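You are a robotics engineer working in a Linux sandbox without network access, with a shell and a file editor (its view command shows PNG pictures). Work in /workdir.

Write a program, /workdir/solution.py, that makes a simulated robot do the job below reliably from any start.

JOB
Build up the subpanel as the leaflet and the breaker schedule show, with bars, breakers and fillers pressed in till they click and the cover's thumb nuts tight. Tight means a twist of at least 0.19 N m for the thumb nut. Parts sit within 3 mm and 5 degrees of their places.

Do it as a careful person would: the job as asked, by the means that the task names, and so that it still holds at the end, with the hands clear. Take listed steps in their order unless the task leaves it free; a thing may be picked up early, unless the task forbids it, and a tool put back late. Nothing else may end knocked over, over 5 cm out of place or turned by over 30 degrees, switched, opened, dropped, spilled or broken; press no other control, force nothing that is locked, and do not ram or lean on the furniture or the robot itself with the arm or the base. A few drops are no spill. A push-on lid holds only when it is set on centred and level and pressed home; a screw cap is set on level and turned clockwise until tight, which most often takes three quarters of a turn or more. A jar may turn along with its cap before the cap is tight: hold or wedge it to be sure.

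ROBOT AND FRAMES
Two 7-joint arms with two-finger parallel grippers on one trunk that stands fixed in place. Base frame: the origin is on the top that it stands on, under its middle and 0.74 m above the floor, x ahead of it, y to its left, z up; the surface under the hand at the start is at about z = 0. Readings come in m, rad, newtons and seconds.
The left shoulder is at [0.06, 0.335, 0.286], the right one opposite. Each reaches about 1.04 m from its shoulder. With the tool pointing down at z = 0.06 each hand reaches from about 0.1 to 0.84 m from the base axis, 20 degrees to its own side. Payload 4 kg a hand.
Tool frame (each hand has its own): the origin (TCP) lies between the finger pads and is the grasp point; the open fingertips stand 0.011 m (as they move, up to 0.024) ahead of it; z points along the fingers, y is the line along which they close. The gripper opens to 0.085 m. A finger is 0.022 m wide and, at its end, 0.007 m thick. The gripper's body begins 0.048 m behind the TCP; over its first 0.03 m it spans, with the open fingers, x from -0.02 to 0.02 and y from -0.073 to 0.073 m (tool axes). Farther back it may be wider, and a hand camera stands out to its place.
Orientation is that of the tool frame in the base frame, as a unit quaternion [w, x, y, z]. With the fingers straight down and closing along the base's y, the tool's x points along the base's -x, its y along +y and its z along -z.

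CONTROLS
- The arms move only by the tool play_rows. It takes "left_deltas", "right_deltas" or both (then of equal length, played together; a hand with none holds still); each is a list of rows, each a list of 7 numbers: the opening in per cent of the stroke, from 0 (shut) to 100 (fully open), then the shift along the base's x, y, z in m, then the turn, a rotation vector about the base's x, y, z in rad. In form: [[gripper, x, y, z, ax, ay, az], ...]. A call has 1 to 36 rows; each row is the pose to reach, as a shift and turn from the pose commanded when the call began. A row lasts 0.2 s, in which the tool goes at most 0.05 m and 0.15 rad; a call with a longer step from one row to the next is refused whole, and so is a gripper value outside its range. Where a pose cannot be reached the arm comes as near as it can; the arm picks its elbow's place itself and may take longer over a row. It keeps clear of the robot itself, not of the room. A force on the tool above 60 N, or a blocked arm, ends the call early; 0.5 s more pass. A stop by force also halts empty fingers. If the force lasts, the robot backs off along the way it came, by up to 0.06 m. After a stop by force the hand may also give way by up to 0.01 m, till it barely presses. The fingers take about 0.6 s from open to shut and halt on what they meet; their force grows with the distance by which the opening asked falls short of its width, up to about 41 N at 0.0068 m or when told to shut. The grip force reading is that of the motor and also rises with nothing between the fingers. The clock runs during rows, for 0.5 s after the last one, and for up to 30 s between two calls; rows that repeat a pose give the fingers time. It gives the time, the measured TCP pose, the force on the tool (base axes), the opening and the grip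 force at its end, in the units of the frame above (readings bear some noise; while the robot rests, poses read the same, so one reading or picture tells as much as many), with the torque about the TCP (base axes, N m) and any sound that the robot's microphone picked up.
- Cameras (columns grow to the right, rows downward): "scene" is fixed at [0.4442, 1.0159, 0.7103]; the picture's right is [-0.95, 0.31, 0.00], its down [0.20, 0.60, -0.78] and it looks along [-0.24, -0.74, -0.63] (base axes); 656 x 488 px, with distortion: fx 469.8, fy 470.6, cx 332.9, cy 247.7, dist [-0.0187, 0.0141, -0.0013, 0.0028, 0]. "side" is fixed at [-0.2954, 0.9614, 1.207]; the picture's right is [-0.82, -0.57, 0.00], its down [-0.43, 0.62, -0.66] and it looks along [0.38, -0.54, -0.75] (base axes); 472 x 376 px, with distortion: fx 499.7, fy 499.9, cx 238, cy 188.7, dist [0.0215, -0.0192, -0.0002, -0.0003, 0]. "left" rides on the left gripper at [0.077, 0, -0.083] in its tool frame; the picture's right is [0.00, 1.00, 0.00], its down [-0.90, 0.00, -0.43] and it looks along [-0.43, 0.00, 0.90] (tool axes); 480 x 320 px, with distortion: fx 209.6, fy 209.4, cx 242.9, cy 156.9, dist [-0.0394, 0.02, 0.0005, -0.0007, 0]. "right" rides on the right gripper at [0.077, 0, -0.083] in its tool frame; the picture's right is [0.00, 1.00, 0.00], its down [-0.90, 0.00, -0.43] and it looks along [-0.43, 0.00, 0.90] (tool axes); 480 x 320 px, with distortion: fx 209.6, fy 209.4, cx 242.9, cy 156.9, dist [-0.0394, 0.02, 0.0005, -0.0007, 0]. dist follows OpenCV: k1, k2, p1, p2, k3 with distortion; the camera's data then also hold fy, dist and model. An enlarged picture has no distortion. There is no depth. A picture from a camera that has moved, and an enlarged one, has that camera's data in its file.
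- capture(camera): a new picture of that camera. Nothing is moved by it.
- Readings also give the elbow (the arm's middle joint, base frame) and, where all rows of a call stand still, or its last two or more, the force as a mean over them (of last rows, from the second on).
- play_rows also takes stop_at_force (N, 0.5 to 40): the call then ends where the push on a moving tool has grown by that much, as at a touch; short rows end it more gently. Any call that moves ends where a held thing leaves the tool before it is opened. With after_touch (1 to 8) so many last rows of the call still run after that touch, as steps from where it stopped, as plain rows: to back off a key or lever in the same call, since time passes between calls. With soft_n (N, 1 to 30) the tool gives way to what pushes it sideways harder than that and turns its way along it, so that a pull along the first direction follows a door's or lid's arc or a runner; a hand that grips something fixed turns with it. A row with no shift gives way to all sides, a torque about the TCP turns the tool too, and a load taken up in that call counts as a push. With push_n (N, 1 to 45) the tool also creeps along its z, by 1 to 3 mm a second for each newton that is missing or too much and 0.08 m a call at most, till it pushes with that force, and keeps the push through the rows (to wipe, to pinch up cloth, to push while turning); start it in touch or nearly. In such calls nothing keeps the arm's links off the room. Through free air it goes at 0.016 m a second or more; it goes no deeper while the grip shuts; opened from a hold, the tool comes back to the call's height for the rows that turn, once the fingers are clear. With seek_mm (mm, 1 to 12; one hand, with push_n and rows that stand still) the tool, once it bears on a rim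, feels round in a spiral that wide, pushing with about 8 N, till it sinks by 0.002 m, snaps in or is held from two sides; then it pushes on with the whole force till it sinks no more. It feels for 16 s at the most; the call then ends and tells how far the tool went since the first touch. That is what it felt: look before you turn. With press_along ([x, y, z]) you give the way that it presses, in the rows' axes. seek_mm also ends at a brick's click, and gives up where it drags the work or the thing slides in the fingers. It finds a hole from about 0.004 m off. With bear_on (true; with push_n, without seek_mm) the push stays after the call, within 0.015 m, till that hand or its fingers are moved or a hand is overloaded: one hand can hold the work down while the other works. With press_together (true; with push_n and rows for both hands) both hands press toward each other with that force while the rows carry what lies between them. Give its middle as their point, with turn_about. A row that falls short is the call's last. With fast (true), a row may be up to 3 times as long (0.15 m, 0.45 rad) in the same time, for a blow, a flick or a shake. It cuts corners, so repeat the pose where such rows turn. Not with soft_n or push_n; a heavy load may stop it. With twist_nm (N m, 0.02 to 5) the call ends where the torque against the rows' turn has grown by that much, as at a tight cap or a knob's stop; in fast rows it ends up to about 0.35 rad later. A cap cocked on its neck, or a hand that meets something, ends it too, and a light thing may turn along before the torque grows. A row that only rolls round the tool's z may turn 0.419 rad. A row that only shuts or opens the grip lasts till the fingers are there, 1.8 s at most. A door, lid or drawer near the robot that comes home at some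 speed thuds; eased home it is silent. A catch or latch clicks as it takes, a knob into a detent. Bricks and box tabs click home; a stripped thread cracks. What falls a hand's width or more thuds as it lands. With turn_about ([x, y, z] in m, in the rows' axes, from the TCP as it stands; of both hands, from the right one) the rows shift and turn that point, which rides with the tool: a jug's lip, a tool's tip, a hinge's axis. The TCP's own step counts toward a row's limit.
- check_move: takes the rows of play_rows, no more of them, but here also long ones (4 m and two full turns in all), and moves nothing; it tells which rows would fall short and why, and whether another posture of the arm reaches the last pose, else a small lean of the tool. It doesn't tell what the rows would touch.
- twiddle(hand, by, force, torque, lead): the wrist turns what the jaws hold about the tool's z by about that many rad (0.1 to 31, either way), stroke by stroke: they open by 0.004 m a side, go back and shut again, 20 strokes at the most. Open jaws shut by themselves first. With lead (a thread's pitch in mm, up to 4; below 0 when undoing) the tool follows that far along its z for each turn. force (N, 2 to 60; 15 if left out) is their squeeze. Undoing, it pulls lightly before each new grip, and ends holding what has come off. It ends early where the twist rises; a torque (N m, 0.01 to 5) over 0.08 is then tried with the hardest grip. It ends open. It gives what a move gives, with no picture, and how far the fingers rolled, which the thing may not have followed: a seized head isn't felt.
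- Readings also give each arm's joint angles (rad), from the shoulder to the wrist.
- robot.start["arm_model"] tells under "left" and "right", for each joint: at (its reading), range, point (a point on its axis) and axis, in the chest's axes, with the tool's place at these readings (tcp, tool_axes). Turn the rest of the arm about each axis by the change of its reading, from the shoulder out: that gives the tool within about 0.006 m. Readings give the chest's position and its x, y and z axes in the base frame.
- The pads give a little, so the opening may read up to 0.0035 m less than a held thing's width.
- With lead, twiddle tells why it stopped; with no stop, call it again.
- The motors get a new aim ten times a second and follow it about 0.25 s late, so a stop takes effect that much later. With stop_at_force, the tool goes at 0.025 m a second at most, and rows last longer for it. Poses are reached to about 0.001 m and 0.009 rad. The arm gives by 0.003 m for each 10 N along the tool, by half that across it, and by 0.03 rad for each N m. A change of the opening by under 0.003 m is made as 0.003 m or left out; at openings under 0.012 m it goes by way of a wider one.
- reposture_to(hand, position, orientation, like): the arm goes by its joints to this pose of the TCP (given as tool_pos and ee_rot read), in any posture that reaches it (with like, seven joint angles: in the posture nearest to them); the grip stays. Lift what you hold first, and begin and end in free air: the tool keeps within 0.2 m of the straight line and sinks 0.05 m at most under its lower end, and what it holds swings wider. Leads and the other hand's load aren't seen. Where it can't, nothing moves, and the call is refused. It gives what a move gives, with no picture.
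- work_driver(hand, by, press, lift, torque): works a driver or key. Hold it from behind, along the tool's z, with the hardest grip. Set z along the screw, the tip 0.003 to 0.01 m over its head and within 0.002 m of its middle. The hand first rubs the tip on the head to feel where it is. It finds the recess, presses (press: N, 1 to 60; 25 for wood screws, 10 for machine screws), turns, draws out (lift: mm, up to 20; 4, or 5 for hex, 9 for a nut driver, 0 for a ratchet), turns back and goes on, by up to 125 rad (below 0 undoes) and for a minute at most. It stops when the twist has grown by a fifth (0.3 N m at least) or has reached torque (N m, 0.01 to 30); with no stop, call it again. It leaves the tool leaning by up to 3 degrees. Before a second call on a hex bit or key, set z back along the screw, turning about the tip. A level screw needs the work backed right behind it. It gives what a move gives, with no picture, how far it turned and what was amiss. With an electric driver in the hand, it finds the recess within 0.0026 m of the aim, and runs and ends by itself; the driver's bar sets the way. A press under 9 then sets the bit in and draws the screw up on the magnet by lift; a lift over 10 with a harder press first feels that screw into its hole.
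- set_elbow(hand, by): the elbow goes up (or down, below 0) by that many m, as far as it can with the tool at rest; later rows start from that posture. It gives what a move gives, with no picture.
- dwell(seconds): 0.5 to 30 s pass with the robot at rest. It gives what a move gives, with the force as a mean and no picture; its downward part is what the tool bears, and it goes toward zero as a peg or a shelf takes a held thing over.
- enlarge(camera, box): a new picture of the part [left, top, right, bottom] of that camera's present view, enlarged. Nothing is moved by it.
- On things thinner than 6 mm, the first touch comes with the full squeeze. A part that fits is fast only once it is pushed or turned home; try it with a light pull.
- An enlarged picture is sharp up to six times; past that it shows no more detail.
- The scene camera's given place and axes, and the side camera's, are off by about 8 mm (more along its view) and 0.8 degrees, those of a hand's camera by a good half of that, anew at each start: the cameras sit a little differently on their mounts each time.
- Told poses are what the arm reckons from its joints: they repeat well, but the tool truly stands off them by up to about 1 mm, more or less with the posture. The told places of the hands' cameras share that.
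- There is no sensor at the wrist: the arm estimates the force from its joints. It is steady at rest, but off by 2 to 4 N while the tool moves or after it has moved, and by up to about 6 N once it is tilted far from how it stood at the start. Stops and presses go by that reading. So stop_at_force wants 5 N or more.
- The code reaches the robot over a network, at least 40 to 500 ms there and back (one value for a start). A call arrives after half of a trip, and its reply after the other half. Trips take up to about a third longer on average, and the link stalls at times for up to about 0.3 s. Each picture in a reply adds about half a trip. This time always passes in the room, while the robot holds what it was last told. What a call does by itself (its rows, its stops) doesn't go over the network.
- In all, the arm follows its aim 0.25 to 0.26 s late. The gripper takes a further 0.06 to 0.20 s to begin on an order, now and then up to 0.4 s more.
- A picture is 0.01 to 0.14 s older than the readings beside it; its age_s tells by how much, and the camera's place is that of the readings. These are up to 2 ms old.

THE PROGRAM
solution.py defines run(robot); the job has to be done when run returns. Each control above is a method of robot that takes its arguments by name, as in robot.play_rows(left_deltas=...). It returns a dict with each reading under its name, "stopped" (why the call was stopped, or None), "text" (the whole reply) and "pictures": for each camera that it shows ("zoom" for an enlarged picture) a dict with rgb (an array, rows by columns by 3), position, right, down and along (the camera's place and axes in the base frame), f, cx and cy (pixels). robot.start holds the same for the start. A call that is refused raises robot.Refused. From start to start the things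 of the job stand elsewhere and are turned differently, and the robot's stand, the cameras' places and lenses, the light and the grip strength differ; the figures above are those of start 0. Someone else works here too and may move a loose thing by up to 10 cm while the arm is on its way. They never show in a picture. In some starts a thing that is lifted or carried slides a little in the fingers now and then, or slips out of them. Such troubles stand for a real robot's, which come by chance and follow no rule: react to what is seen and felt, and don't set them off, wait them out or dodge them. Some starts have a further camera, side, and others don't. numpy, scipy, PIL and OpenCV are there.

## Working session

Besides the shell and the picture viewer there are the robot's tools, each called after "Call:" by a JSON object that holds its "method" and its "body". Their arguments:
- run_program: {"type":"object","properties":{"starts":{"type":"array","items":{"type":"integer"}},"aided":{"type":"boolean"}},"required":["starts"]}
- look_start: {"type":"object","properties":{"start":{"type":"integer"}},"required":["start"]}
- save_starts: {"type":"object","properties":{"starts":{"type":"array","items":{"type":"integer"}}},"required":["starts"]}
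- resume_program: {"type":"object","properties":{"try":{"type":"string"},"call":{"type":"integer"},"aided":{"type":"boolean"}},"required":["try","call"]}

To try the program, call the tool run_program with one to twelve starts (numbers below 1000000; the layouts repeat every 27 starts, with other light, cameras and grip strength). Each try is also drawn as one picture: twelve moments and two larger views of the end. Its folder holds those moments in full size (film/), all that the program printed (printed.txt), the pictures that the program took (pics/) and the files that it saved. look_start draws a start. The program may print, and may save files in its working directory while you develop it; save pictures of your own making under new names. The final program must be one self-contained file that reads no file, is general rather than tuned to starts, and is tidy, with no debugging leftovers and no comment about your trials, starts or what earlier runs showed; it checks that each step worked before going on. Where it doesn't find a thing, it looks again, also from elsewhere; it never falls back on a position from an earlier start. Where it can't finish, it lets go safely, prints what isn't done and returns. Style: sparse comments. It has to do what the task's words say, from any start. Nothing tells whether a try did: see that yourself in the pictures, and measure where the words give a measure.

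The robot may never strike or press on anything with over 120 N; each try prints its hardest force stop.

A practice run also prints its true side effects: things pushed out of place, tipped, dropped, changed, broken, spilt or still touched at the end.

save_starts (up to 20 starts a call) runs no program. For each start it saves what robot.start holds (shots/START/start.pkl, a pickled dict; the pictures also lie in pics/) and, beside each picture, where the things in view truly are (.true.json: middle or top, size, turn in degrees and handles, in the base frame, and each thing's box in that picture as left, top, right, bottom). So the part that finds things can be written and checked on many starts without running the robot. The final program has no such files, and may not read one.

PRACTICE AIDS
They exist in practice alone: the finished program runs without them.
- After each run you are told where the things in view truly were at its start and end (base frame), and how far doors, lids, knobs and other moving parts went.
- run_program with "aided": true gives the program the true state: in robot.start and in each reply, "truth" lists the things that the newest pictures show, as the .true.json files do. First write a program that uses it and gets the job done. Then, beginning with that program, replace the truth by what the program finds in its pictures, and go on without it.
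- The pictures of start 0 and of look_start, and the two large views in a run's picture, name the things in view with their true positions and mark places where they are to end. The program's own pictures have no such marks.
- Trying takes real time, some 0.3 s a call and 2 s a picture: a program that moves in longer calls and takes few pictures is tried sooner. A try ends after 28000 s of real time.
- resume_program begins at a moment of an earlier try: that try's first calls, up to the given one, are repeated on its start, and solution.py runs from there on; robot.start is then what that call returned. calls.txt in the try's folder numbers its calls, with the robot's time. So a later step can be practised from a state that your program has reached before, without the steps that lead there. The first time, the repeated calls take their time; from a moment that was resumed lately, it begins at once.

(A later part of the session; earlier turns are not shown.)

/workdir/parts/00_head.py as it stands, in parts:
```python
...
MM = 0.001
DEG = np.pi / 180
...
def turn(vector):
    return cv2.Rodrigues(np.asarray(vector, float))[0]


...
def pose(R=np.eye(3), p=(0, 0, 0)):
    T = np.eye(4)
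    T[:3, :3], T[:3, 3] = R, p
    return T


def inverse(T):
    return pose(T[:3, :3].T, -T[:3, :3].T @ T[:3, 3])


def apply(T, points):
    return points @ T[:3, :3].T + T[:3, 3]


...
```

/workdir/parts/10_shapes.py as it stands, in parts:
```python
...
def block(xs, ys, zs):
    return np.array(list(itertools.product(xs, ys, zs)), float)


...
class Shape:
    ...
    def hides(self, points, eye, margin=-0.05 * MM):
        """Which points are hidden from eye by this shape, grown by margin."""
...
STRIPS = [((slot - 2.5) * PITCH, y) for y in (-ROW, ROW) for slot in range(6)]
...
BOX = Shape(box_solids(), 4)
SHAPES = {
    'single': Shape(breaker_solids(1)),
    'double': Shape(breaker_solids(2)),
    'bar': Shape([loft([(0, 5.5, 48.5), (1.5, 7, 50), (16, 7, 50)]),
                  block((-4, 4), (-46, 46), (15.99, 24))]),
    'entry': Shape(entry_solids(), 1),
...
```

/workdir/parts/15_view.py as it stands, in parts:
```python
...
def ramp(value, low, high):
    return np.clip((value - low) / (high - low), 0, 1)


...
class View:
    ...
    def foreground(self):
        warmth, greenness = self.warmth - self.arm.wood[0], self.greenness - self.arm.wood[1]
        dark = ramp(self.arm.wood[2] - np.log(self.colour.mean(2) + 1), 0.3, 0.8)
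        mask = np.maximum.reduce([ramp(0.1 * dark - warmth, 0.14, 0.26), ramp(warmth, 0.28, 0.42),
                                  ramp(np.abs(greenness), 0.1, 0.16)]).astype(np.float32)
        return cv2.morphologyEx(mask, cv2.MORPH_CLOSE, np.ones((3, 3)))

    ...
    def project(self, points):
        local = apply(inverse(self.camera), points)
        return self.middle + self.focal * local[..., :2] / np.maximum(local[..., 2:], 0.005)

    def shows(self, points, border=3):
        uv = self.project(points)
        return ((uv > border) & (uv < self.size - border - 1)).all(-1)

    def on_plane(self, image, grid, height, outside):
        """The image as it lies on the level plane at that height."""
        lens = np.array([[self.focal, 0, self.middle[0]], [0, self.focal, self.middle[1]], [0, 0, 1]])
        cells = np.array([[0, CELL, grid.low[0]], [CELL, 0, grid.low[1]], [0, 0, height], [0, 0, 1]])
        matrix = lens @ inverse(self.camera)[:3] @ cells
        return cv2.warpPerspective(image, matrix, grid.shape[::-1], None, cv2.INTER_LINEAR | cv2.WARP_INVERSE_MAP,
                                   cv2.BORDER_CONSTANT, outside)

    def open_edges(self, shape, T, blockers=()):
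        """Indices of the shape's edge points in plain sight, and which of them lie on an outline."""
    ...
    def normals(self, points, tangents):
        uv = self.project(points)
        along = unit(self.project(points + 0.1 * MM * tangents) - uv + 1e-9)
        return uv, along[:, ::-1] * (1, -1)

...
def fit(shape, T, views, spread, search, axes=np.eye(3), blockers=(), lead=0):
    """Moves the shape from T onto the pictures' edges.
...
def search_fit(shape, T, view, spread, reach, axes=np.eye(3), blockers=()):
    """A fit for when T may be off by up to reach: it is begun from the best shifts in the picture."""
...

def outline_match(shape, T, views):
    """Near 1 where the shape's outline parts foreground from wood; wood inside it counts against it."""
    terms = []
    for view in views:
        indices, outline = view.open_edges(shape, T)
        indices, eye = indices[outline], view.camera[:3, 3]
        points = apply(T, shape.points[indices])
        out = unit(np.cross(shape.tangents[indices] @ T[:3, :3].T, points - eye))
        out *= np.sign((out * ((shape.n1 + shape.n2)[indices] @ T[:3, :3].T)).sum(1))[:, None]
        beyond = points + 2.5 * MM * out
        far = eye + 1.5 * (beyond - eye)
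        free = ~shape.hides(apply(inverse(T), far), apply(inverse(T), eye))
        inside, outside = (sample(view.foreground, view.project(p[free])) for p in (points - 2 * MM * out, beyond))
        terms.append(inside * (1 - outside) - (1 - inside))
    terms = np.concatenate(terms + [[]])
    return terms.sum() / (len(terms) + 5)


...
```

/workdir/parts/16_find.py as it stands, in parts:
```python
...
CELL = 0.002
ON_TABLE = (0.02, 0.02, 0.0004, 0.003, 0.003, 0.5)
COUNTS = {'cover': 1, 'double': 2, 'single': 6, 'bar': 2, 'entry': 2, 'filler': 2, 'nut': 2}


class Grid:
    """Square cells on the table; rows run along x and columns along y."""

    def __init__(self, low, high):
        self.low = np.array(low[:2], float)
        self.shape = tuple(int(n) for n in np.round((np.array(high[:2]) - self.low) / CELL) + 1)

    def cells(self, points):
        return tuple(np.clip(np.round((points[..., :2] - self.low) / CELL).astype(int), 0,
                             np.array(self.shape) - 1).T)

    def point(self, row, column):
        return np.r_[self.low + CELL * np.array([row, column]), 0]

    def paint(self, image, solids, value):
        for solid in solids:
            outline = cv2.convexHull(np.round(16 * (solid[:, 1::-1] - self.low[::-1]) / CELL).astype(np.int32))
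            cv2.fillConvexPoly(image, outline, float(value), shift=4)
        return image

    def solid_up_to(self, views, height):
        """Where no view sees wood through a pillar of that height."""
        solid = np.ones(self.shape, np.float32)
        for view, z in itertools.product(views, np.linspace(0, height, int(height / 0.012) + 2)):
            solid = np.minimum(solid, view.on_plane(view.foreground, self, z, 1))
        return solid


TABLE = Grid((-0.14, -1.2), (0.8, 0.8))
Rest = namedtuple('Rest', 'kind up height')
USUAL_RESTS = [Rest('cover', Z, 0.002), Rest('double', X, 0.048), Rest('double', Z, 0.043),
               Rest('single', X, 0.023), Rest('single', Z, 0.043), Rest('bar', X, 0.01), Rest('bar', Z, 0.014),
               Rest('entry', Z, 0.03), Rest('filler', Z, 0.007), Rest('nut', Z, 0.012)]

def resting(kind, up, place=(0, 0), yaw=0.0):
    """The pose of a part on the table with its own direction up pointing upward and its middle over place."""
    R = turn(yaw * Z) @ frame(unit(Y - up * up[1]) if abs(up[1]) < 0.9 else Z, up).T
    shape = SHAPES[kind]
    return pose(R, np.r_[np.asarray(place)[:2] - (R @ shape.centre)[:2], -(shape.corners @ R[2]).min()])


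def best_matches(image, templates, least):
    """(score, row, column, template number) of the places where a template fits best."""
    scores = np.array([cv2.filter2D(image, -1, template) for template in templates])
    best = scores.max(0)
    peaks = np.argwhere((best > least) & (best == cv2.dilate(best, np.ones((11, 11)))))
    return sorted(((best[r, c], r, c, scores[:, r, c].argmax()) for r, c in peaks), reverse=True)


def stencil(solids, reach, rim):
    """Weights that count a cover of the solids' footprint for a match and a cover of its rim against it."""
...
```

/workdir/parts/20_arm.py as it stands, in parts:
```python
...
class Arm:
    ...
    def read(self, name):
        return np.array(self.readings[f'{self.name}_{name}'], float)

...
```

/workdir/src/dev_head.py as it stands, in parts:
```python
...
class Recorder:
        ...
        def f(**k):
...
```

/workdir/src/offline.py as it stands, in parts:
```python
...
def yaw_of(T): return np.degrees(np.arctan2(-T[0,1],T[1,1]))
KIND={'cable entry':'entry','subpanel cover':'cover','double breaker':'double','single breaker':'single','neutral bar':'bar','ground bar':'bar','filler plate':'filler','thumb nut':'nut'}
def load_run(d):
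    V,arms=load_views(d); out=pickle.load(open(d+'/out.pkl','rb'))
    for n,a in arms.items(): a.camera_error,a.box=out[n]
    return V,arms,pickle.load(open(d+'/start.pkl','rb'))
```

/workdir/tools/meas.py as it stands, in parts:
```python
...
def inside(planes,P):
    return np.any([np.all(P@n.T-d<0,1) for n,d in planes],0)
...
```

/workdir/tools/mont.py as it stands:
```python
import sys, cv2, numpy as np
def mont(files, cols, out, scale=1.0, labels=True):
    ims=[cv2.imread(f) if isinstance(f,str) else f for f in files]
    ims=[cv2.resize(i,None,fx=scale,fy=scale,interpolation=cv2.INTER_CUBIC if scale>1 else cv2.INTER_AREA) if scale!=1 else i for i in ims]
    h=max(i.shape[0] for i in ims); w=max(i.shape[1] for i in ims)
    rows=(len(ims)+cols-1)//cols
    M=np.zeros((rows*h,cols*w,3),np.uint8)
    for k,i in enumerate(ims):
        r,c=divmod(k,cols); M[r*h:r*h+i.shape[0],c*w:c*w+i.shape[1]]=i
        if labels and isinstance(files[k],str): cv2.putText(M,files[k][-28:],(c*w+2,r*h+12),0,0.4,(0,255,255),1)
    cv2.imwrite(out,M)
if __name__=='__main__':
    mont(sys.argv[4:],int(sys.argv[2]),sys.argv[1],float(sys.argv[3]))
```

View /workdir/v/a.png

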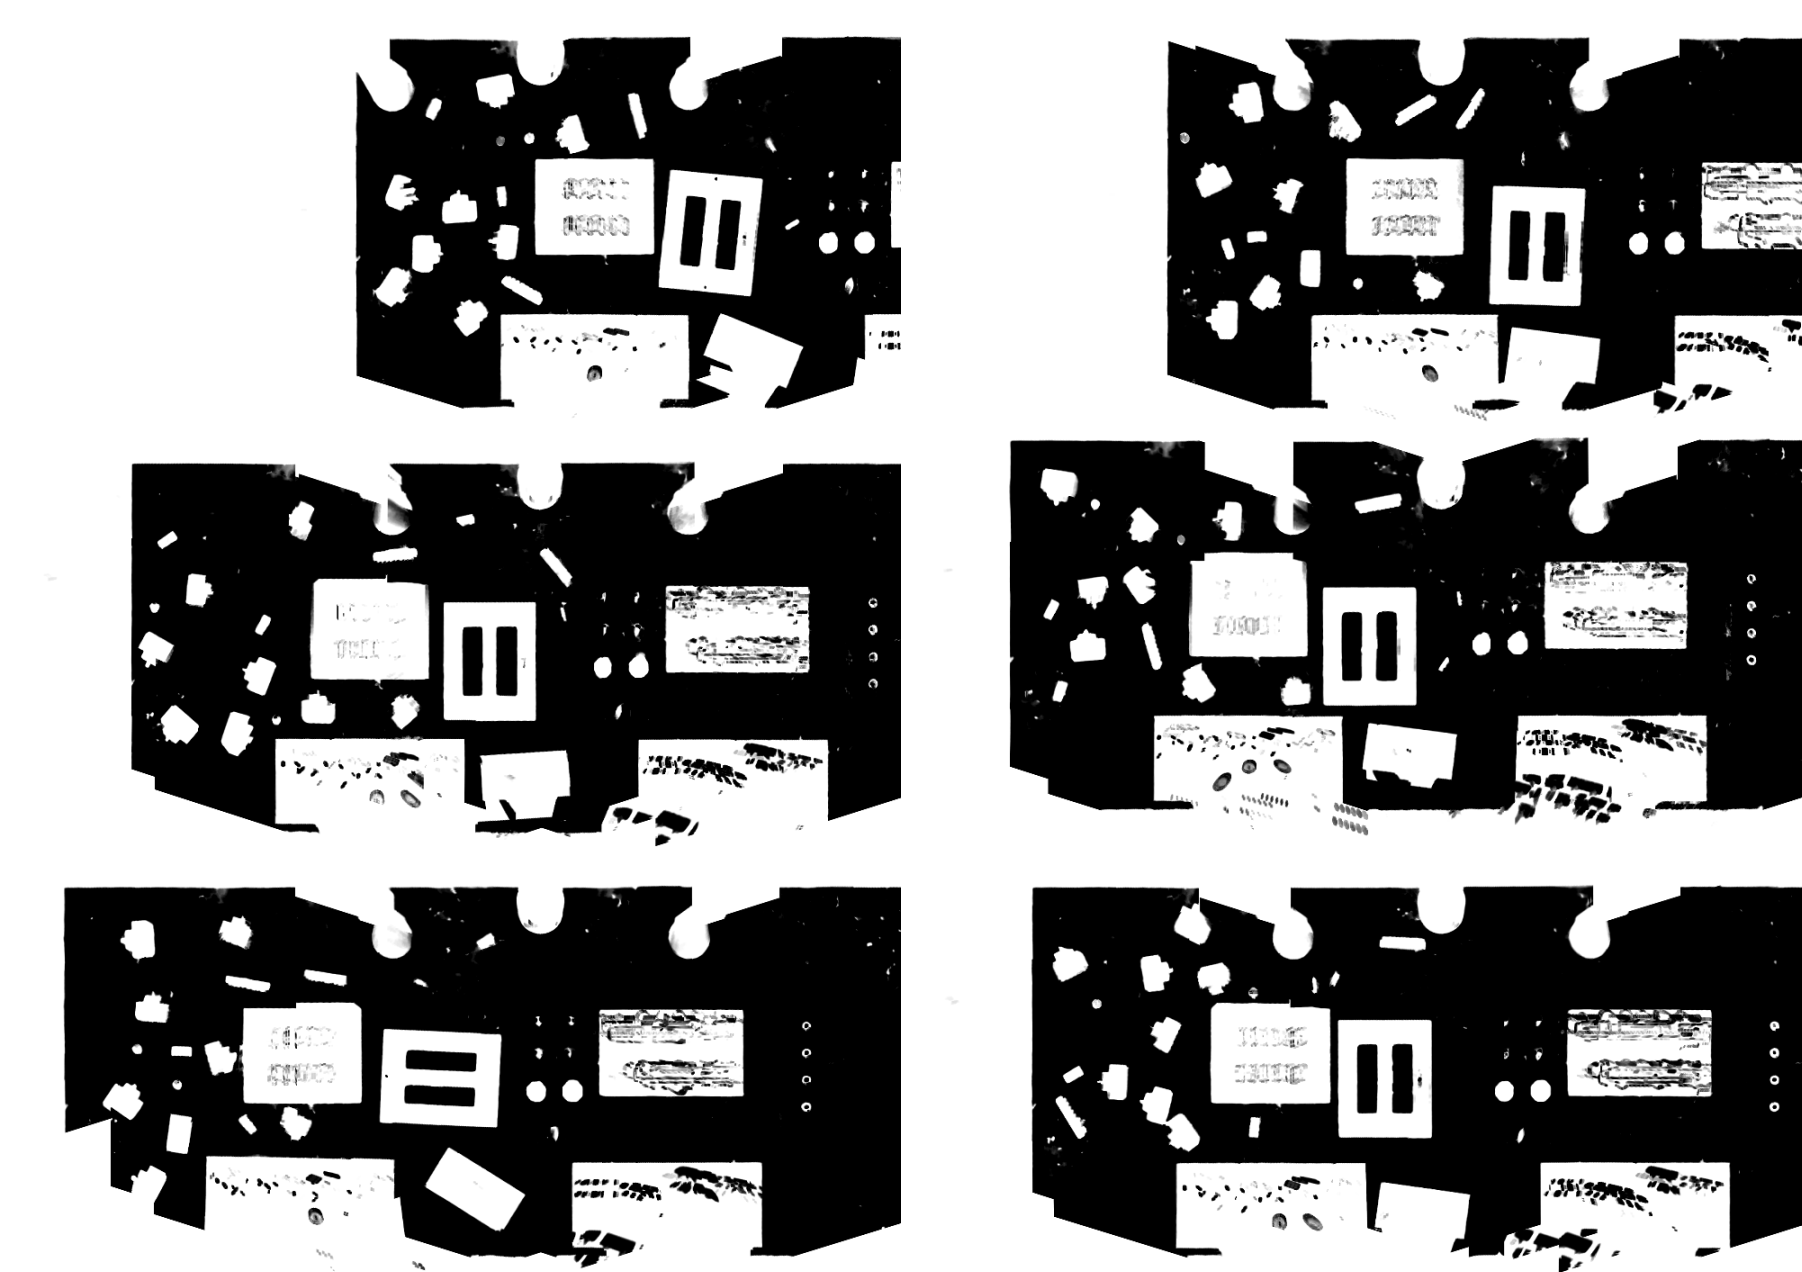

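```bash
cd /workdir; python3 - <<'E'
exec(open('src/offline.py').read())
ims=[]
for s,c in((1,[0.214,0.184,0.017]),(2,[0.283,0.05,0.017]),(2,[0.079,-0.161,0.017]),(2,[0.077,-0.536,0.012]),(3,[0.038,-0.769,0.008]),(5,[0.181,-0.418,0.008]),(1,[0.496,-0.033,0.012]),(2,[0.24,0.17,0.01])):
    V,arms,st=load_run(f'runs/010_start{s}'); c=np.array(c); row=[]
    for v in V:
        if v.shows(c,8) and len(row)<12:
            u=tuple(map(float,v.project(c)))
            cr=lambda im:cv2.resize(cv2.getRectSubPix(im,(64,64),u),None,fx=2.4,fy=2.4,interpolation=cv2.INTER_NEAREST)
            row+=[cr((255*(v.rgb[...,::-1]/255.)**0.7).astype(np.uint8)),cr(cv2.applyColorMap(np.clip((v.warmth-v.arm.wood[0]+.55)*200,0,255).astype(np.uint8),cv2.COLORMAP_JET)),cr(cv2.cvtColor((v.foreground*255).astype(np.uint8),8))]
    ims+=row+[row[0]*0]*(12-len(row))
mont(ims,12,'v/a.png',1)
E
```

```text
(no output)
```

View /workdir/v/a.png

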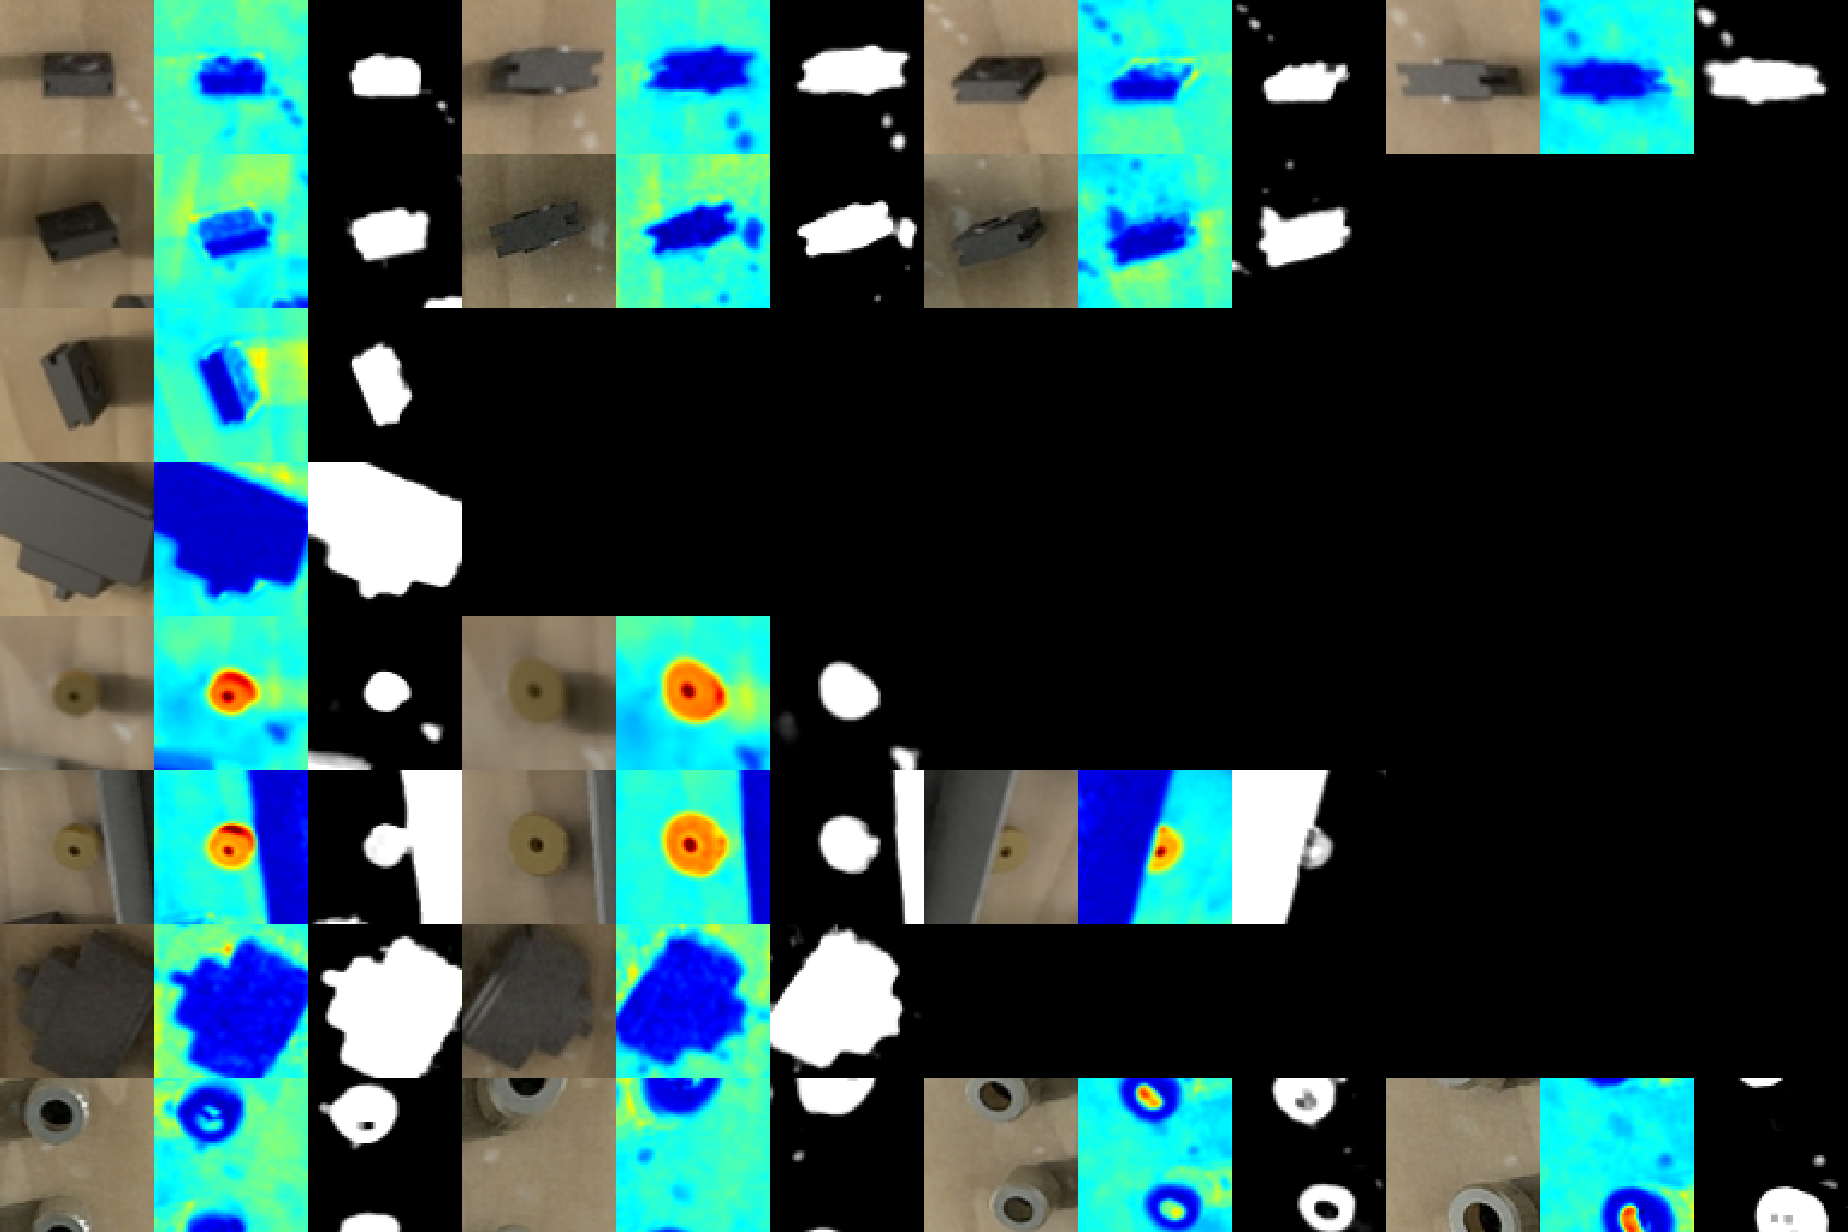

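```bash
cd /workdir; python3 - <<'E'
s=open('parts/16_find.py').read()
i=s.index('def best_matches')
s=s[:i]+'''def stencil(solids, rim):
    """Offsets in cells of points inside the solids' footprint and of points in a rim around it."""
    half = int(np.abs(np.vstack(solids)[:, :2]).max() / CELL) + rim + 2
    grid = Grid((-half * CELL,) * 2, (half * CELL,) * 2)
    mask = grid.paint(np.zeros(grid.shape, np.uint8), solids, 1)
    zones = cv2.erode(mask, disc(1)), cv2.dilate(mask, disc(rim)) - mask
    return [np.random.default_rng(0).permutation(np.argwhere(zone))[:150] - half for zone in zones]


def best_matches(inside, outside, stencils, where, least):
    """(row, column, stencil number) of the cells where a stencil covers inside best with its rim off outside."""
    cells, width = np.flatnonzero(where), where.shape[1]
    if len(cells) == 0:
        return []
    scores = np.array([inside.take(cells[:, None] + inner @ (width, 1), mode='clip').mean(1)
                       - outside.take(cells[:, None] + rim @ (width, 1), mode='clip').mean(1)
                       for inner, rim in stencils])
    best = np.zeros(where.shape, np.float32)
    best.flat[cells] = scores.max(0)
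    peaks = np.flatnonzero(((best > least) & (best == cv2.dilate(best, disc(6)))).flat[cells])
    return [(*divmod(cells[k], width), scores[:, k].argmax()) for k in peaks[np.argsort(-scores.max(0)[peaks])]]


def find_box(views):
    """The box is known by its twelve copper strips."""
    copper = np.max([view.on_plane(ramp(view.warmth - view.arm.wood[0], 0.1, 0.3).astype(np.float32),
                                   TABLE, 0.015, 0) for view in views], 0)
    strips = [block((x - 5, x + 5), (y - 16, y + 16), [0]) * MM for x, y in STRIPS]
    yaws = np.arange(-180, 0, 5) * DEG
    stencils = [stencil([strip @ turn(yaw * Z).T for strip in strips], 14) for yaw in yaws]
    where = cv2.blur(copper, (70, 70)) > 0.08
    where[::2] = where[:, ::2] = False
    fits = []
    for row, column, k in best_matches(copper, copper, stencils, where, 0.2)[:2]:
        for yaw in (yaws[k], yaws[k] + np.pi):
            T = pose(turn(yaw * Z), TABLE.point(row, column))
            nearest = min(views, key=lambda view: np.linalg.norm(view.project(T[:3, 3]) - view.size / 2))
            fits.append(search_fit(BOX, T, nearest, (0.02, 0.02, 0.005, 0.01, 0.01, 0.1), 0.02))
    return max(fits, key=lambda found: found.support, default=None)


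def candidates(views, rest, grid, blank):
    """Poses at which the outline of a part in this rest matches the foreground."""
    kind, up, height = rest
    shape = SHAPES[kind]
    full = 1 if kind == 'nut' else 180 if abs(up[2]) == 1 else 360
    yaws = np.arange(0, full, 4 if kind == 'cover' else 10) * DEG
    stencils = []
    for yaw in yaws:
        solids = [apply(resting(kind, up, yaw=yaw), solid) for solid in shape.solids]
        stencils.append(stencil([solid for solid in solids if solid[:, 2].max() > height - MM], 4))
    tops = np.array([view.on_plane(view.foreground, grid, height, np.nan) for view in views])
    top = np.nansum(tops, 0) / np.maximum(np.isfinite(tops).sum(0), 1).astype(np.float32)
    solid = grid.solid_up_to(views, height)
    around = cv2.blur(solid, (2 * int(1.3 * shape.radius / CELL) + 5,) * 2)
    where = (cv2.blur(top, (3, 3)) > 0.7) & (around < 0.7) & (blank == 0)
    if shape.radius > 0.04:
        where[::2] = where[:, ::2] = False
    for row, column, k in best_matches(top, solid, stencils, where, 0.5):
        for yaw in (yaws[k], yaws[k] + np.pi)[:1 + (kind == 'cover')]:
            yield resting(kind, up, grid.point(row, column), yaw)


def find_parts(views, rests, grid, taken=()):
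    """(score, kind, pose) of the things that match a rest, best first and clear of each other and of taken."""
    blank = grid.paint(np.zeros(grid.shape, np.float32), [apply(T, shape.corners) for shape, T in taken], 1)
    found = []
    for rest in rests:
        shape = SHAPES[rest.kind]
        for T in candidates(views, rest, grid, blank):
            near = [view for view in views if view.shows(apply(T, shape.corners)).mean() > 0.5]
            if near:
                T, support, _ = fit(shape, T, near, ON_TABLE, 0.005)
                found.append((outline_match(shape, T, near) + support, rest.kind, T, support, near))
    return found
'''
s=s.replace('''class Grid:''','''def disc(radius):
    return cv2.getStructuringElement(cv2.MORPH_ELLIPSE, (2 * radius + 1,) * 2)


class Grid:''')
i=s.index('USUAL_RESTS'); j=s.index('def resting')
s=s[:i]+'''USUAL_RESTS = [Rest('cover', Z, 0.003), Rest('double', X, 0.05), Rest('double', Z, 0.045),
               Rest('single', X, 0.0248), Rest('single', Z, 0.045), Rest('bar', X, 0.011), Rest('bar', Z, 0.016),
               Rest('entry', Z, 0.0337), Rest('filler', Z, 0.0083), Rest('nut', Z, 0.015)]


'''+s[j:]
open('parts/16_find.py','w').write(s)
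s=open('parts/15_view.py').read()
s=s.replace("terms.append(inside * (1 - outside) - (1 - inside))","low = ramp(points[free, 2], 0.012, 0.004) if shape.corners[:, 2].max() > 0.02 else 0\n        terms.append(inside * (1 - outside) - (1 - inside))")
s=s.replace("low = ramp(points[free, 2], 0.012, 0.004) if shape.corners[:, 2].max() > 0.02 else 0\n        terms.append(inside * (1 - outside) - (1 - inside))","terms.append(np.maximum(inside, 0.6 * ramp(points[free, 2], 0.006, 0.002)) - outside)")
s=s.replace('''"""Near 1 where the shape's outline parts foreground from wood; wood inside it counts against it."""''','''"""Near 1 where the shape's outline parts foreground from wood. Low down, a part may mirror the wood."""''')
open('parts/15_view.py','w').write(s)
E
cat > src/t1.py <<'E'
exec(open('/workdir/src/offline.py').read())
for d in sys.argv[1:]:
    V,arms,st=load_run(d); truth=st['truth']
    t=time.time(); F=find_parts(V,USUAL_RESTS,TABLE,[(BOX,arms['right'].box)]); t=time.time()-t
    good=[];bad=[];on=[];left=list(truth)
    for sc,k,T,su,near in sorted(F,key=lambda f:-f[0]):
        c=apply(T,SHAPES[k].centre); m=min(truth,key=lambda q:np.linalg.norm(np.array(q['centre'])-c)); e=np.linalg.norm(c-m['centre'])*1000
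        dy=(yaw_of(T)-m['yaw']+90)%180-90; txt='%s%d+%d'%(k[0],100*(sc-su),100*su)
        if KIND[m['name']]==k and e<6 and (abs(dy)<6 or k=='nut'):
            if m in left: good.append(txt); left.remove(m); m['sc']=sc
        elif e<40:
            if sc>m.get('sc',0)-0.25: on.append(txt+'@'+m['name'][:3])
        elif sc>1.1: bad.append(txt+str((c[:2]*100).round().astype(int)))
    print(d,round(t,1),len(F),' '.join(good)); print('   RIVAL',*on); print('   EXTRA',*bad); print('   MISSED',[(m['name'],m['centre']) for m in left])
E
python3 src/t1.py runs/010_start*
```

```text
runs/010_start0 31.0 720 c97+85 b80+96 e85+86 s88+80 s85+79 n82+76 f87+69 e64+91 d84+71 s90+63 s86+64 d80+66 f81+62 b69+71 s64+54 s31+42
   RIVAL s31+32@sin d31+31@sin b31+27@sin e24+28@sin d21+30@sin f27+23@sin
   EXTRA n56+77[17 -9]
   MISSED []
runs/010_start1 42.6 972 c96+83 b89+81 d92+77 f86+80 s83+82 s90+73 f90+73 s89+71 n80+79 s83+75 b84+65 d70+77 e66+80 s77+69 e60+82 s59+67
   RIVAL
   EXTRA n70+83[ 17 -57] b54+67[ 70 -28]
   MISSED []
runs/010_start2 73.7 1141 s92+84 d91+74 s92+73 c88+75 d88+73 f88+73 f86+75 n74+80 b78+74 s79+67 s81+64 s61+78 s68+67 e52+78 e61+60 b58+51
   RIVAL f46+48@gro f48+44@gro n45+46@gro
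   EXTRA n82+73[ 27 -86] b59+51[72 16] s55+55[57 26]
   MISSED []
runs/010_start3 96.2 1349 c94+78 f81+71 s80+71 e81+65 s77+68 d80+64 f82+61 s77+62 e72+64 b74+60 s75+58 s74+58 s71+59 b62+66 n53+60 d53+38
   RIVAL
   EXTRA n55+66[ 12 -58]
   MISSED []
runs/010_start4 76.6 1195 d98+87 c96+84 e67+99 s89+77 f94+70 n86+76 f81+80 e74+87 s77+79 s82+74 b87+66 s85+59 b77+66 d69+71
   RIVAL f46+30@sin e30+35@sin s32+31@sin s32+28@sin e24+34@sin n28+24@sin n28+23@sin s22+27@sin n25+23@sin e23+25@sin e21+26@sin e27+19@sin s24+19@sin b24+18@sin e20+22@sin n23+19@sin n20+21@sin d12+28@sin b17+20@sin f18+18@sin d20+17@sin f17+16@sin b19+14@sin d11+20@sin f10+20@sin b11+14@sin s9+15@sin b5+20@sin b11+10@sin
   EXTRA b83+94[69 48] n80+71[ 30 -90] b82+36[69 48] f77+34[72 48]
   MISSED [('single breaker', [0.602, -0.877, 0.012]), ('single breaker', [0.478, -0.549, 0.012])]
runs/010_start5 67.1 1195 b87+91 c92+86 f93+80 s93+71 s85+75 f89+72 s91+69 d86+74 s82+77 e74+85 d81+76 s81+67 e65+80 s70+60 b72+46 n40+68
   RIVAL
   EXTRA n70+83[ 21 -77]
   MISSED []
```

```bash
cd /workdir; python3 - <<'E'
s=open('parts/16_find.py').read()
s=s.replace('''    tops = np.array([view.on_plane(view.foreground, grid, height, np.nan) for view in views])
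    top = np.nansum(tops, 0) / np.maximum(np.isfinite(tops).sum(0), 1).astype(np.float32)
''','''    top = np.nan_to_num(np.fmin.reduce([view.on_plane(view.foreground, grid, height, np.nan) for view in views]))
''')
s=s.replace("where = (cv2.blur(top, (3, 3)) > 0.7) & (around < 0.7) & (blank == 0)","where = (cv2.dilate(top, disc(1)) > 0.7) & (around < 0.75) & (blank == 0)")
s=s.replace("best_matches(top, solid, stencils, where, 0.5)","best_matches(top, solid, stencils, where, 0.55)")
s=s.replace('''                T, support, _ = fit(shape, T, near, ON_TABLE, 0.005)
                found.append((outline_match(shape, T, near) + support, rest.kind, T, support, near))''','''                blockers = [(other, place) for other, place in taken
                            if np.linalg.norm(place[:3, 3] - T[:3, 3]) < other.radius + 0.1]
                T, support, _ = fit(shape, T, near, ON_TABLE, 0.005, blockers=blockers)
                found.append((outline_match(shape, T, near, blockers) + support, rest.kind, T, support, near))''')
open('parts/16_find.py','w').write(s)
s=open('parts/15_view.py').read()
s=s.replace("def outline_match(shape, T, views):","def outline_match(shape, T, views, blockers=()):")
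s=s.replace("        indices, outline = view.open_edges(shape, T)\n        indices, eye","        indices, outline = view.open_edges(shape, T, blockers)\n        indices, eye")
s=s.replace('''        free = ~shape.hides(apply(inverse(T), far), apply(inverse(T), eye))
''','''        free = ~np.any([other.hides(apply(inverse(place), far), apply(inverse(place), eye))
                        for other, place in [(shape, T), *blockers]], 0)
''')
open('parts/15_view.py','w').write(s)
E
python3 -m cProfile -s cumtime src/t1.py runs/010_start[024] | cut -c1-260 | head -45
```

```text
runs/010_start0 26.1 404 c97+85 b80+96 e85+86 s88+80 s85+79 n84+75 f87+69 e64+91 d84+71 s90+63 s86+63 d80+66 s81+63 f81+62 b69+71 s31+42
   RIVAL s31+32@sin d31+31@sin b31+27@sin f27+23@sin e22+26@sin
   EXTRA
   MISSED []
runs/010_start2 53.7 641 s92+84 d91+74 s92+73 c88+75 d88+73 f88+73 f86+74 n74+80 b78+74 s79+67 s81+64 s61+78 s70+68 e52+78 e61+60 b58+51
   RIVAL f46+48@gro f48+44@gro n45+47@gro
   EXTRA n82+73[ 27 -86] s55+55[57 26]
   MISSED []
runs/010_start4 51.6 693 d98+87 c96+84 e67+99 s89+77 f94+70 f83+81 n86+76 e74+87 s77+79 s82+74 b87+66 d74+71 b79+66 s85+59
   RIVAL d41+48@sin d52+35@sin f46+30@sin s41+33@sin e34+31@sin d39+23@sin s32+28@sin n32+24@sin n27+27@sin s26+27@sin n28+24@sin e23+25@sin s26+20@sin e27+19@sin d18+27@sin d21+21@sin n23+18@sin f21+18@sin s21+18@sin b19+20@sin f11+20@sin e8+18@sin f12+8@sin
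   EXTRA n80+71[ 30 -90]
   MISSED [('single breaker', [0.602, -0.877, 0.012]), ('single breaker', [0.478, -0.549, 0.012])]
         16356546 function calls (16340361 primitive calls) in 133.351 seconds

   Ordered by: cumulative time

   ncalls  tottime  percall  cumtime  percall filename:lineno(function)
    517/1    0.007    0.000  133.355  133.355 {built-in method builtins.exec}
        1    0.018    0.018  133.355  133.355 t1.py:1(<module>)
        3    0.116    0.039  131.335   43.778 16_find.py:116(find_parts)
     1738    7.749    0.004   75.891    0.044 15_view.py:99(fit)
     1774    0.065    0.000   40.169    0.023 16_find.py:95(candidates)
       30   15.211    0.507   29.887    0.996 16_find.py:63(best_matches)
    29792   12.807    0.000   29.084    0.001 15_view.py:82(nearest_edges)
    12774    0.814    0.000   23.388    0.002 15_view.py:66(open_edges)
    33322    8.090    0.000   19.888    0.001 10_shapes.py:67(hides)
     1738    0.747    0.000   12.992    0.007 15_view.py:154(outline_match)
   381917   10.684    0.000   10.684    0.000 {method 'reduce' of 'numpy.ufunc' objects}
     1470   10.592    0.007   10.592    0.007 {method 'take' of 'numpy.ndarray' objects}
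   102278    2.125    0.000    8.775    0.000 _methods.py:117(_mean)
    66659    8.406    0.000    8.406    0.000 {method 'reduceat' of 'numpy.ufunc' objects}
    97892    0.538    0.000    8.381    0.000 15_view.py:7(sample)
    12774    1.244    0.000    7.591    0.001 10_shapes.py:79(visible_edges)
    97888    6.963    0.000    6.963    0.000 {remap}
     2208    0.054    0.000    6.581    0.003 15_view.py:58(on_plane)
     2208    6.329    0.003    6.329    0.003 {warpPerspective}
       30    0.726    0.024    5.895    0.196 16_find.py:32(solid_up_to)
   109836    2.152    0.000    5.456    0.000 15_view.py:50(project)
    60314    0.107    0.000    5.315    0.000 {method 'mean' of 'numpy.ndarray' objects}
    29792    0.674    0.000    4.798    0.000 15_view.py:77(normals)
   113398    1.176    0.000    4.598    0.000 _linalg.py:2623(norm)
    39125    1.342    0.000    4.247    0.000 numeric.py:1556(cross)
    41964    0.509    0.000    4.077    0.000 fromnumeric.py:3735(mean)
    78629    2.936    0.000    3.958    0.000 _index_tricks_impl.py:344(__getitem__)
    12166    0.145    0.000    3.705    0.000 00_head.py:61(step_between)
```

```bash
cd /workdir; python3 - <<'E'
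exec(open('src/offline.py').read())
V,arms,st=load_run('runs/010_start4')
blank=TABLE.paint(np.zeros(TABLE.shape,np.float32),[apply(arms['right'].box,BOX.corners)],1)
top=np.nan_to_num(np.fmin.reduce([view.on_plane(view.foreground, TABLE, 0.0248, np.nan) for view in V]))
im=cv2.cvtColor((top*200).astype(np.uint8),8)
for r in USUAL_RESTS:
    C=list(candidates(V,r,TABLE,blank)); print(r.kind,len(C))
    for T in C: a,b=TABLE.cells(apply(T,SHAPES[r.kind].centre)); cv2.circle(im,(int(b),int(a)),2,(0,0,255),-1)
ims=[]
for s,c in((4,[0.478,-0.549,0.012]),(4,[0.602,-0.877,0.012]),(0,[0.163,0.063,0.012]),(0,[0.5,-0.319,0.012])):
    V,arms,st=load_run(f'runs/010_start{s}'); c=np.array(c)
    for v in V:
        if v.shows(c,0): ims.append(cv2.getRectSubPix((255*(v.rgb[...,::-1]/255.)**0.7).astype(np.uint8),(125,125),tuple(map(float,v.project(c)))))
mont(ims,8,'v/b.png'); b=cv2.imread('v/b.png'); cv2.imwrite('v/a.png',np.vstack([im[:,:1000],b]))
E
```

```text
cover 2
double 75
double 54
single 44
single 126
bar 39
bar 31
entry 210
filler 62
nut 54
```

View /workdir/v/a.png

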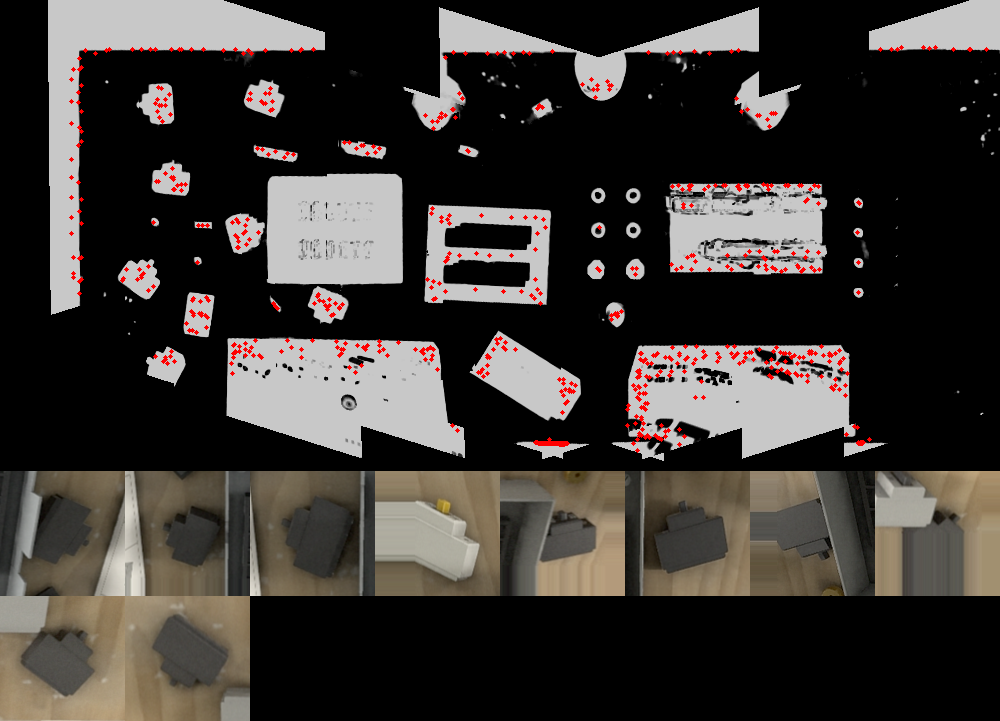

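```bash
cd /workdir; python3 - <<'E'
s=open('parts/16_find.py').read()
i=s.index('def stencil')
s=s[:i]+'''def stencil(solids, height, rim):
    """Offsets in cells of points on the solids that reach height, and of points in a rim around them all."""
    half = int(np.abs(np.vstack(solids)[:, :2]).max() / CELL) + rim + 2
    grid = Grid((-half * CELL,) * 2, (half * CELL,) * 2)
    whole, top = (grid.paint(np.zeros(grid.shape, np.uint8), [s for s in solids if s[:, 2].max() > level], 1)
                  for level in (-1, height - 2 * MM))
    zones = cv2.erode(top, disc(1)), cv2.dilate(whole, disc(rim)) - whole
    return [np.random.default_rng(0).permutation(np.argwhere(zone))[:200] - half for zone in zones]


def best_matches(inside, outside, stencils, where, least):
    """(score, row, column, stencil number) wherever a stencil covers inside well with its rim off outside."""
    cells, width = np.flatnonzero(where), where.shape[1]
    hits = []
    for k, (inner, rim) in enumerate(stencils):
        likely = cells[inside.take(cells[:, None] + inner[:12] @ (width, 1), mode='clip').mean(1) > least]
        scores = (inside.take(likely[:, None] + inner @ (width, 1), mode='clip').mean(1)
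                  - outside.take(likely[:, None] + rim @ (width, 1), mode='clip').mean(1))
        hits.append(np.c_[scores, likely // width, likely % width, np.full(len(likely), k)][scores > least])
    hits = np.vstack(hits)
    matches = []
    while len(hits) and len(matches) < 60:
        best = hits[hits[:, 0].argmax()]
        matches.append((best[0], *best[1:].astype(int)))
        apart = np.abs(hits - best)
        hits = hits[(apart[:, 1:3].max(1) > 7) | (np.minimum(apart[:, 3], len(stencils) - apart[:, 3]) > 3)]
    return matches


def find_box(views):
    """The box is known by its twelve copper strips."""
    copper = np.max([view.on_plane(ramp(view.warmth - view.arm.wood[0], 0.1, 0.3).astype(np.float32),
                                   TABLE, 0.015, 0) for view in views], 0)
    strips = [block((x - 5, x + 5), (y - 16, y + 16), [0]) * MM for x, y in STRIPS]
    yaws = np.arange(-180, 0, 5) * DEG
    stencils = [stencil([strip @ turn(yaw * Z).T for strip in strips], 0, 14) for yaw in yaws]
    fits = []
    for _, row, column, k in best_matches(copper, copper, stencils, cv2.blur(copper, (70, 70)) > 0.08, 0.25)[:3]:
        for yaw in (yaws[k], yaws[k] + np.pi):
            T = pose(turn(yaw * Z), TABLE.point(row, column))
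            nearest = min(views, key=lambda view: np.linalg.norm(view.project(T[:3, 3]) - view.size / 2))
            fits.append(search_fit(BOX, T, nearest, (0.02, 0.02, 0.005, 0.01, 0.01, 0.1), 0.02))
    return max(fits, key=lambda found: found.support, default=None)


def candidates(views, rest, grid, blank):
    """(score, kind, pose) wherever the outline of a part in this rest matches the foreground."""
    kind, up, height = rest
    shape = SHAPES[kind]
    full = 1 if kind == 'nut' else 180 if abs(up[2]) == 1 else 360
    yaws = np.arange(0, full, 4 if kind == 'cover' else 10) * DEG
    stencils = [stencil([apply(resting(kind, up, yaw=yaw), solid) for solid in shape.solids], height, 4)
                for yaw in yaws]
    top = np.nan_to_num(np.fmin.reduce([view.on_plane(view.foreground, grid, height, np.nan) for view in views]))
    solid = grid.solid_up_to(views, height)
    around = cv2.blur(solid, (2 * int(1.3 * shape.radius / CELL) + 5,) * 2)
    where = (cv2.dilate(top, disc(1)) > 0.7) & (around < 0.75) & (blank == 0)
    return [(score, kind, resting(kind, up, grid.point(row, column), yaws[k] + flip))
            for score, row, column, k in best_matches(top, 0.7 * solid + 0.3 * top, stencils, where, 0.5)
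            for flip in (0, np.pi)[:1 + (kind == 'cover')]]


def confirm(kind, T, views, others):
    """The pose fitted from T and a score that is well over SURE for a real part in plain sight."""
    shape = SHAPES[kind]
    near = [view for view in views if view.shows(apply(T, shape.corners)).mean() > 0.5]
    blockers = [(other, place) for other, place in others
                if np.linalg.norm(place[:3, 3] - T[:3, 3]) < other.radius + shape.radius + 0.03]
    T, support, _ = fit(shape, T, near, ON_TABLE, 0.005, blockers=blockers)
    return T, outline_match(shape, T, near, blockers) + support


def patch(kind, T, box):
    """Points on those faces of a box in the part's frame that look upward or sideways, with their normals."""
    low, high = np.array(box, float).T * MM
    spots = np.array(list(itertools.product((0.25, 0.5, 0.75), repeat=3)))
    for axis, side in itertools.product(range(3), (0, 1)):
        points = low + (high - low) * np.where(np.arange(3) == axis, side, spots[spots[:, axis] == 0.5])
        yield points, np.eye(3)[axis] * (2 * side - 1)


def find_parts(views, rests, grid, taken, wanted):
    """The parts that the views show clear of the taken (shape, pose) pairs, at most wanted[kind] of a kind."""
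    blank = grid.paint(np.zeros(grid.shape, np.float32), [apply(T, shape.corners) for shape, T in taken], 1)
    options = [entry for rest in rests if wanted[rest.kind] for entry in candidates(views, rest, grid, blank)]
    found, doubtful, taken = [], [], list(taken)

    def is_open(kind, T):
        return (sum(entry[1] == kind for entry in found) < wanted[kind]
                and not blank[grid.cells(apply(T, SHAPES[kind].centre))])

    def accept(score, kind, T):
        found.append((score, kind, T))
        taken.append((SHAPES[kind], T))
        grid.paint(blank, [apply(T, SHAPES[kind].corners)], 1)

    for first, kind, T in sorted(options, key=lambda entry: -entry[0] - SHAPES[entry[1]].radius):
        if is_open(kind, T):
            T, score = confirm(kind, T, views, taken)
            if score > SURE:
                accept(score, kind, T)
            elif score > LIKELY:
                doubtful.append((score, kind, T))
    for score, kind, T in sorted(doubtful, key=lambda entry: -entry[0]):
        if is_open(kind, T):
            accept(score, kind, T)
    return found
'''
s=s.replace("COUNTS =","SURE, LIKELY = 1.35, 0.9\nCOUNTS =")
open('parts/16_find.py','w').write(s)
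E
cat > src/t1.py <<'E'
exec(open('/workdir/src/offline.py').read())
for d in sys.argv[1:]:
    V,arms,st=load_run(d); truth=st['truth']
    t=time.time(); F=find_parts(V,USUAL_RESTS,TABLE,[(BOX,arms['right'].box)],COUNTS); t=time.time()-t
    good=[];bad=[];left=list(truth)
    for sc,k,T in F:
        c=apply(T,SHAPES[k].centre); m=min(truth,key=lambda q:np.linalg.norm(np.array(q['centre'])-c)); e=np.linalg.norm(c-m['centre'])*1000
        dy=(yaw_of(T)-m['yaw']+90)%180-90; txt='%s%d'%(k[0],100*sc)
        if KIND[m['name']]==k and e<6 and (abs(dy)<6 or k=='nut') and m in left: good.append(txt); left.remove(m)
        else: bad.append(txt+str((c[:2]*100).round().astype(int)))
    print(d[-7:],round(t,1),len(F),' '.join(good),' EXTRA',*bad,' MISSED',[(m['name'],m['centre']) for m in left])
E
python3 src/t1.py runs/010_start*
```

```text
_start0 22.4 16 c182 s168 s149 s155 d146 d154 s142 b140 f144 b177 s169 f156 e156 e172 s136 n160  EXTRA  MISSED []
_start1 27.6 17 c180 d170 s164 s159 s146 b150 s161 b170 s165 d148 f163 f167 e143 e147 n159 s127  EXTRA n153[ 17 -57]  MISSED []
_start2 42.1 17 c157 d162 s146 s138 s140 s147 b152 s165 s176 d165 f161 f161 n154 e131 b120 e119  EXTRA n155[ 27 -86]  MISSED []
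_start3 47.6 16 c164 s152 d145 s144 s140 f153 e136 b150 f143 e146 s134 s133 s131 b128 d122 n114  EXTRA  MISSED []
_start4 36.3 16 c173 s156 d185 s156 s162 b145 f165 b153 e161 d145 s166 s145 f164 e167 n162  EXTRA n151[ 30 -90]  MISSED [('single breaker', [0.602, -0.877, 0.012])]
_start5 42.7 17 c171 s164 s161 d157 s148 s161 b178 s160 e159 s157 f174 e159 f161 b180 d160 n135  EXTRA n154[ 21 -77]  MISSED []
```

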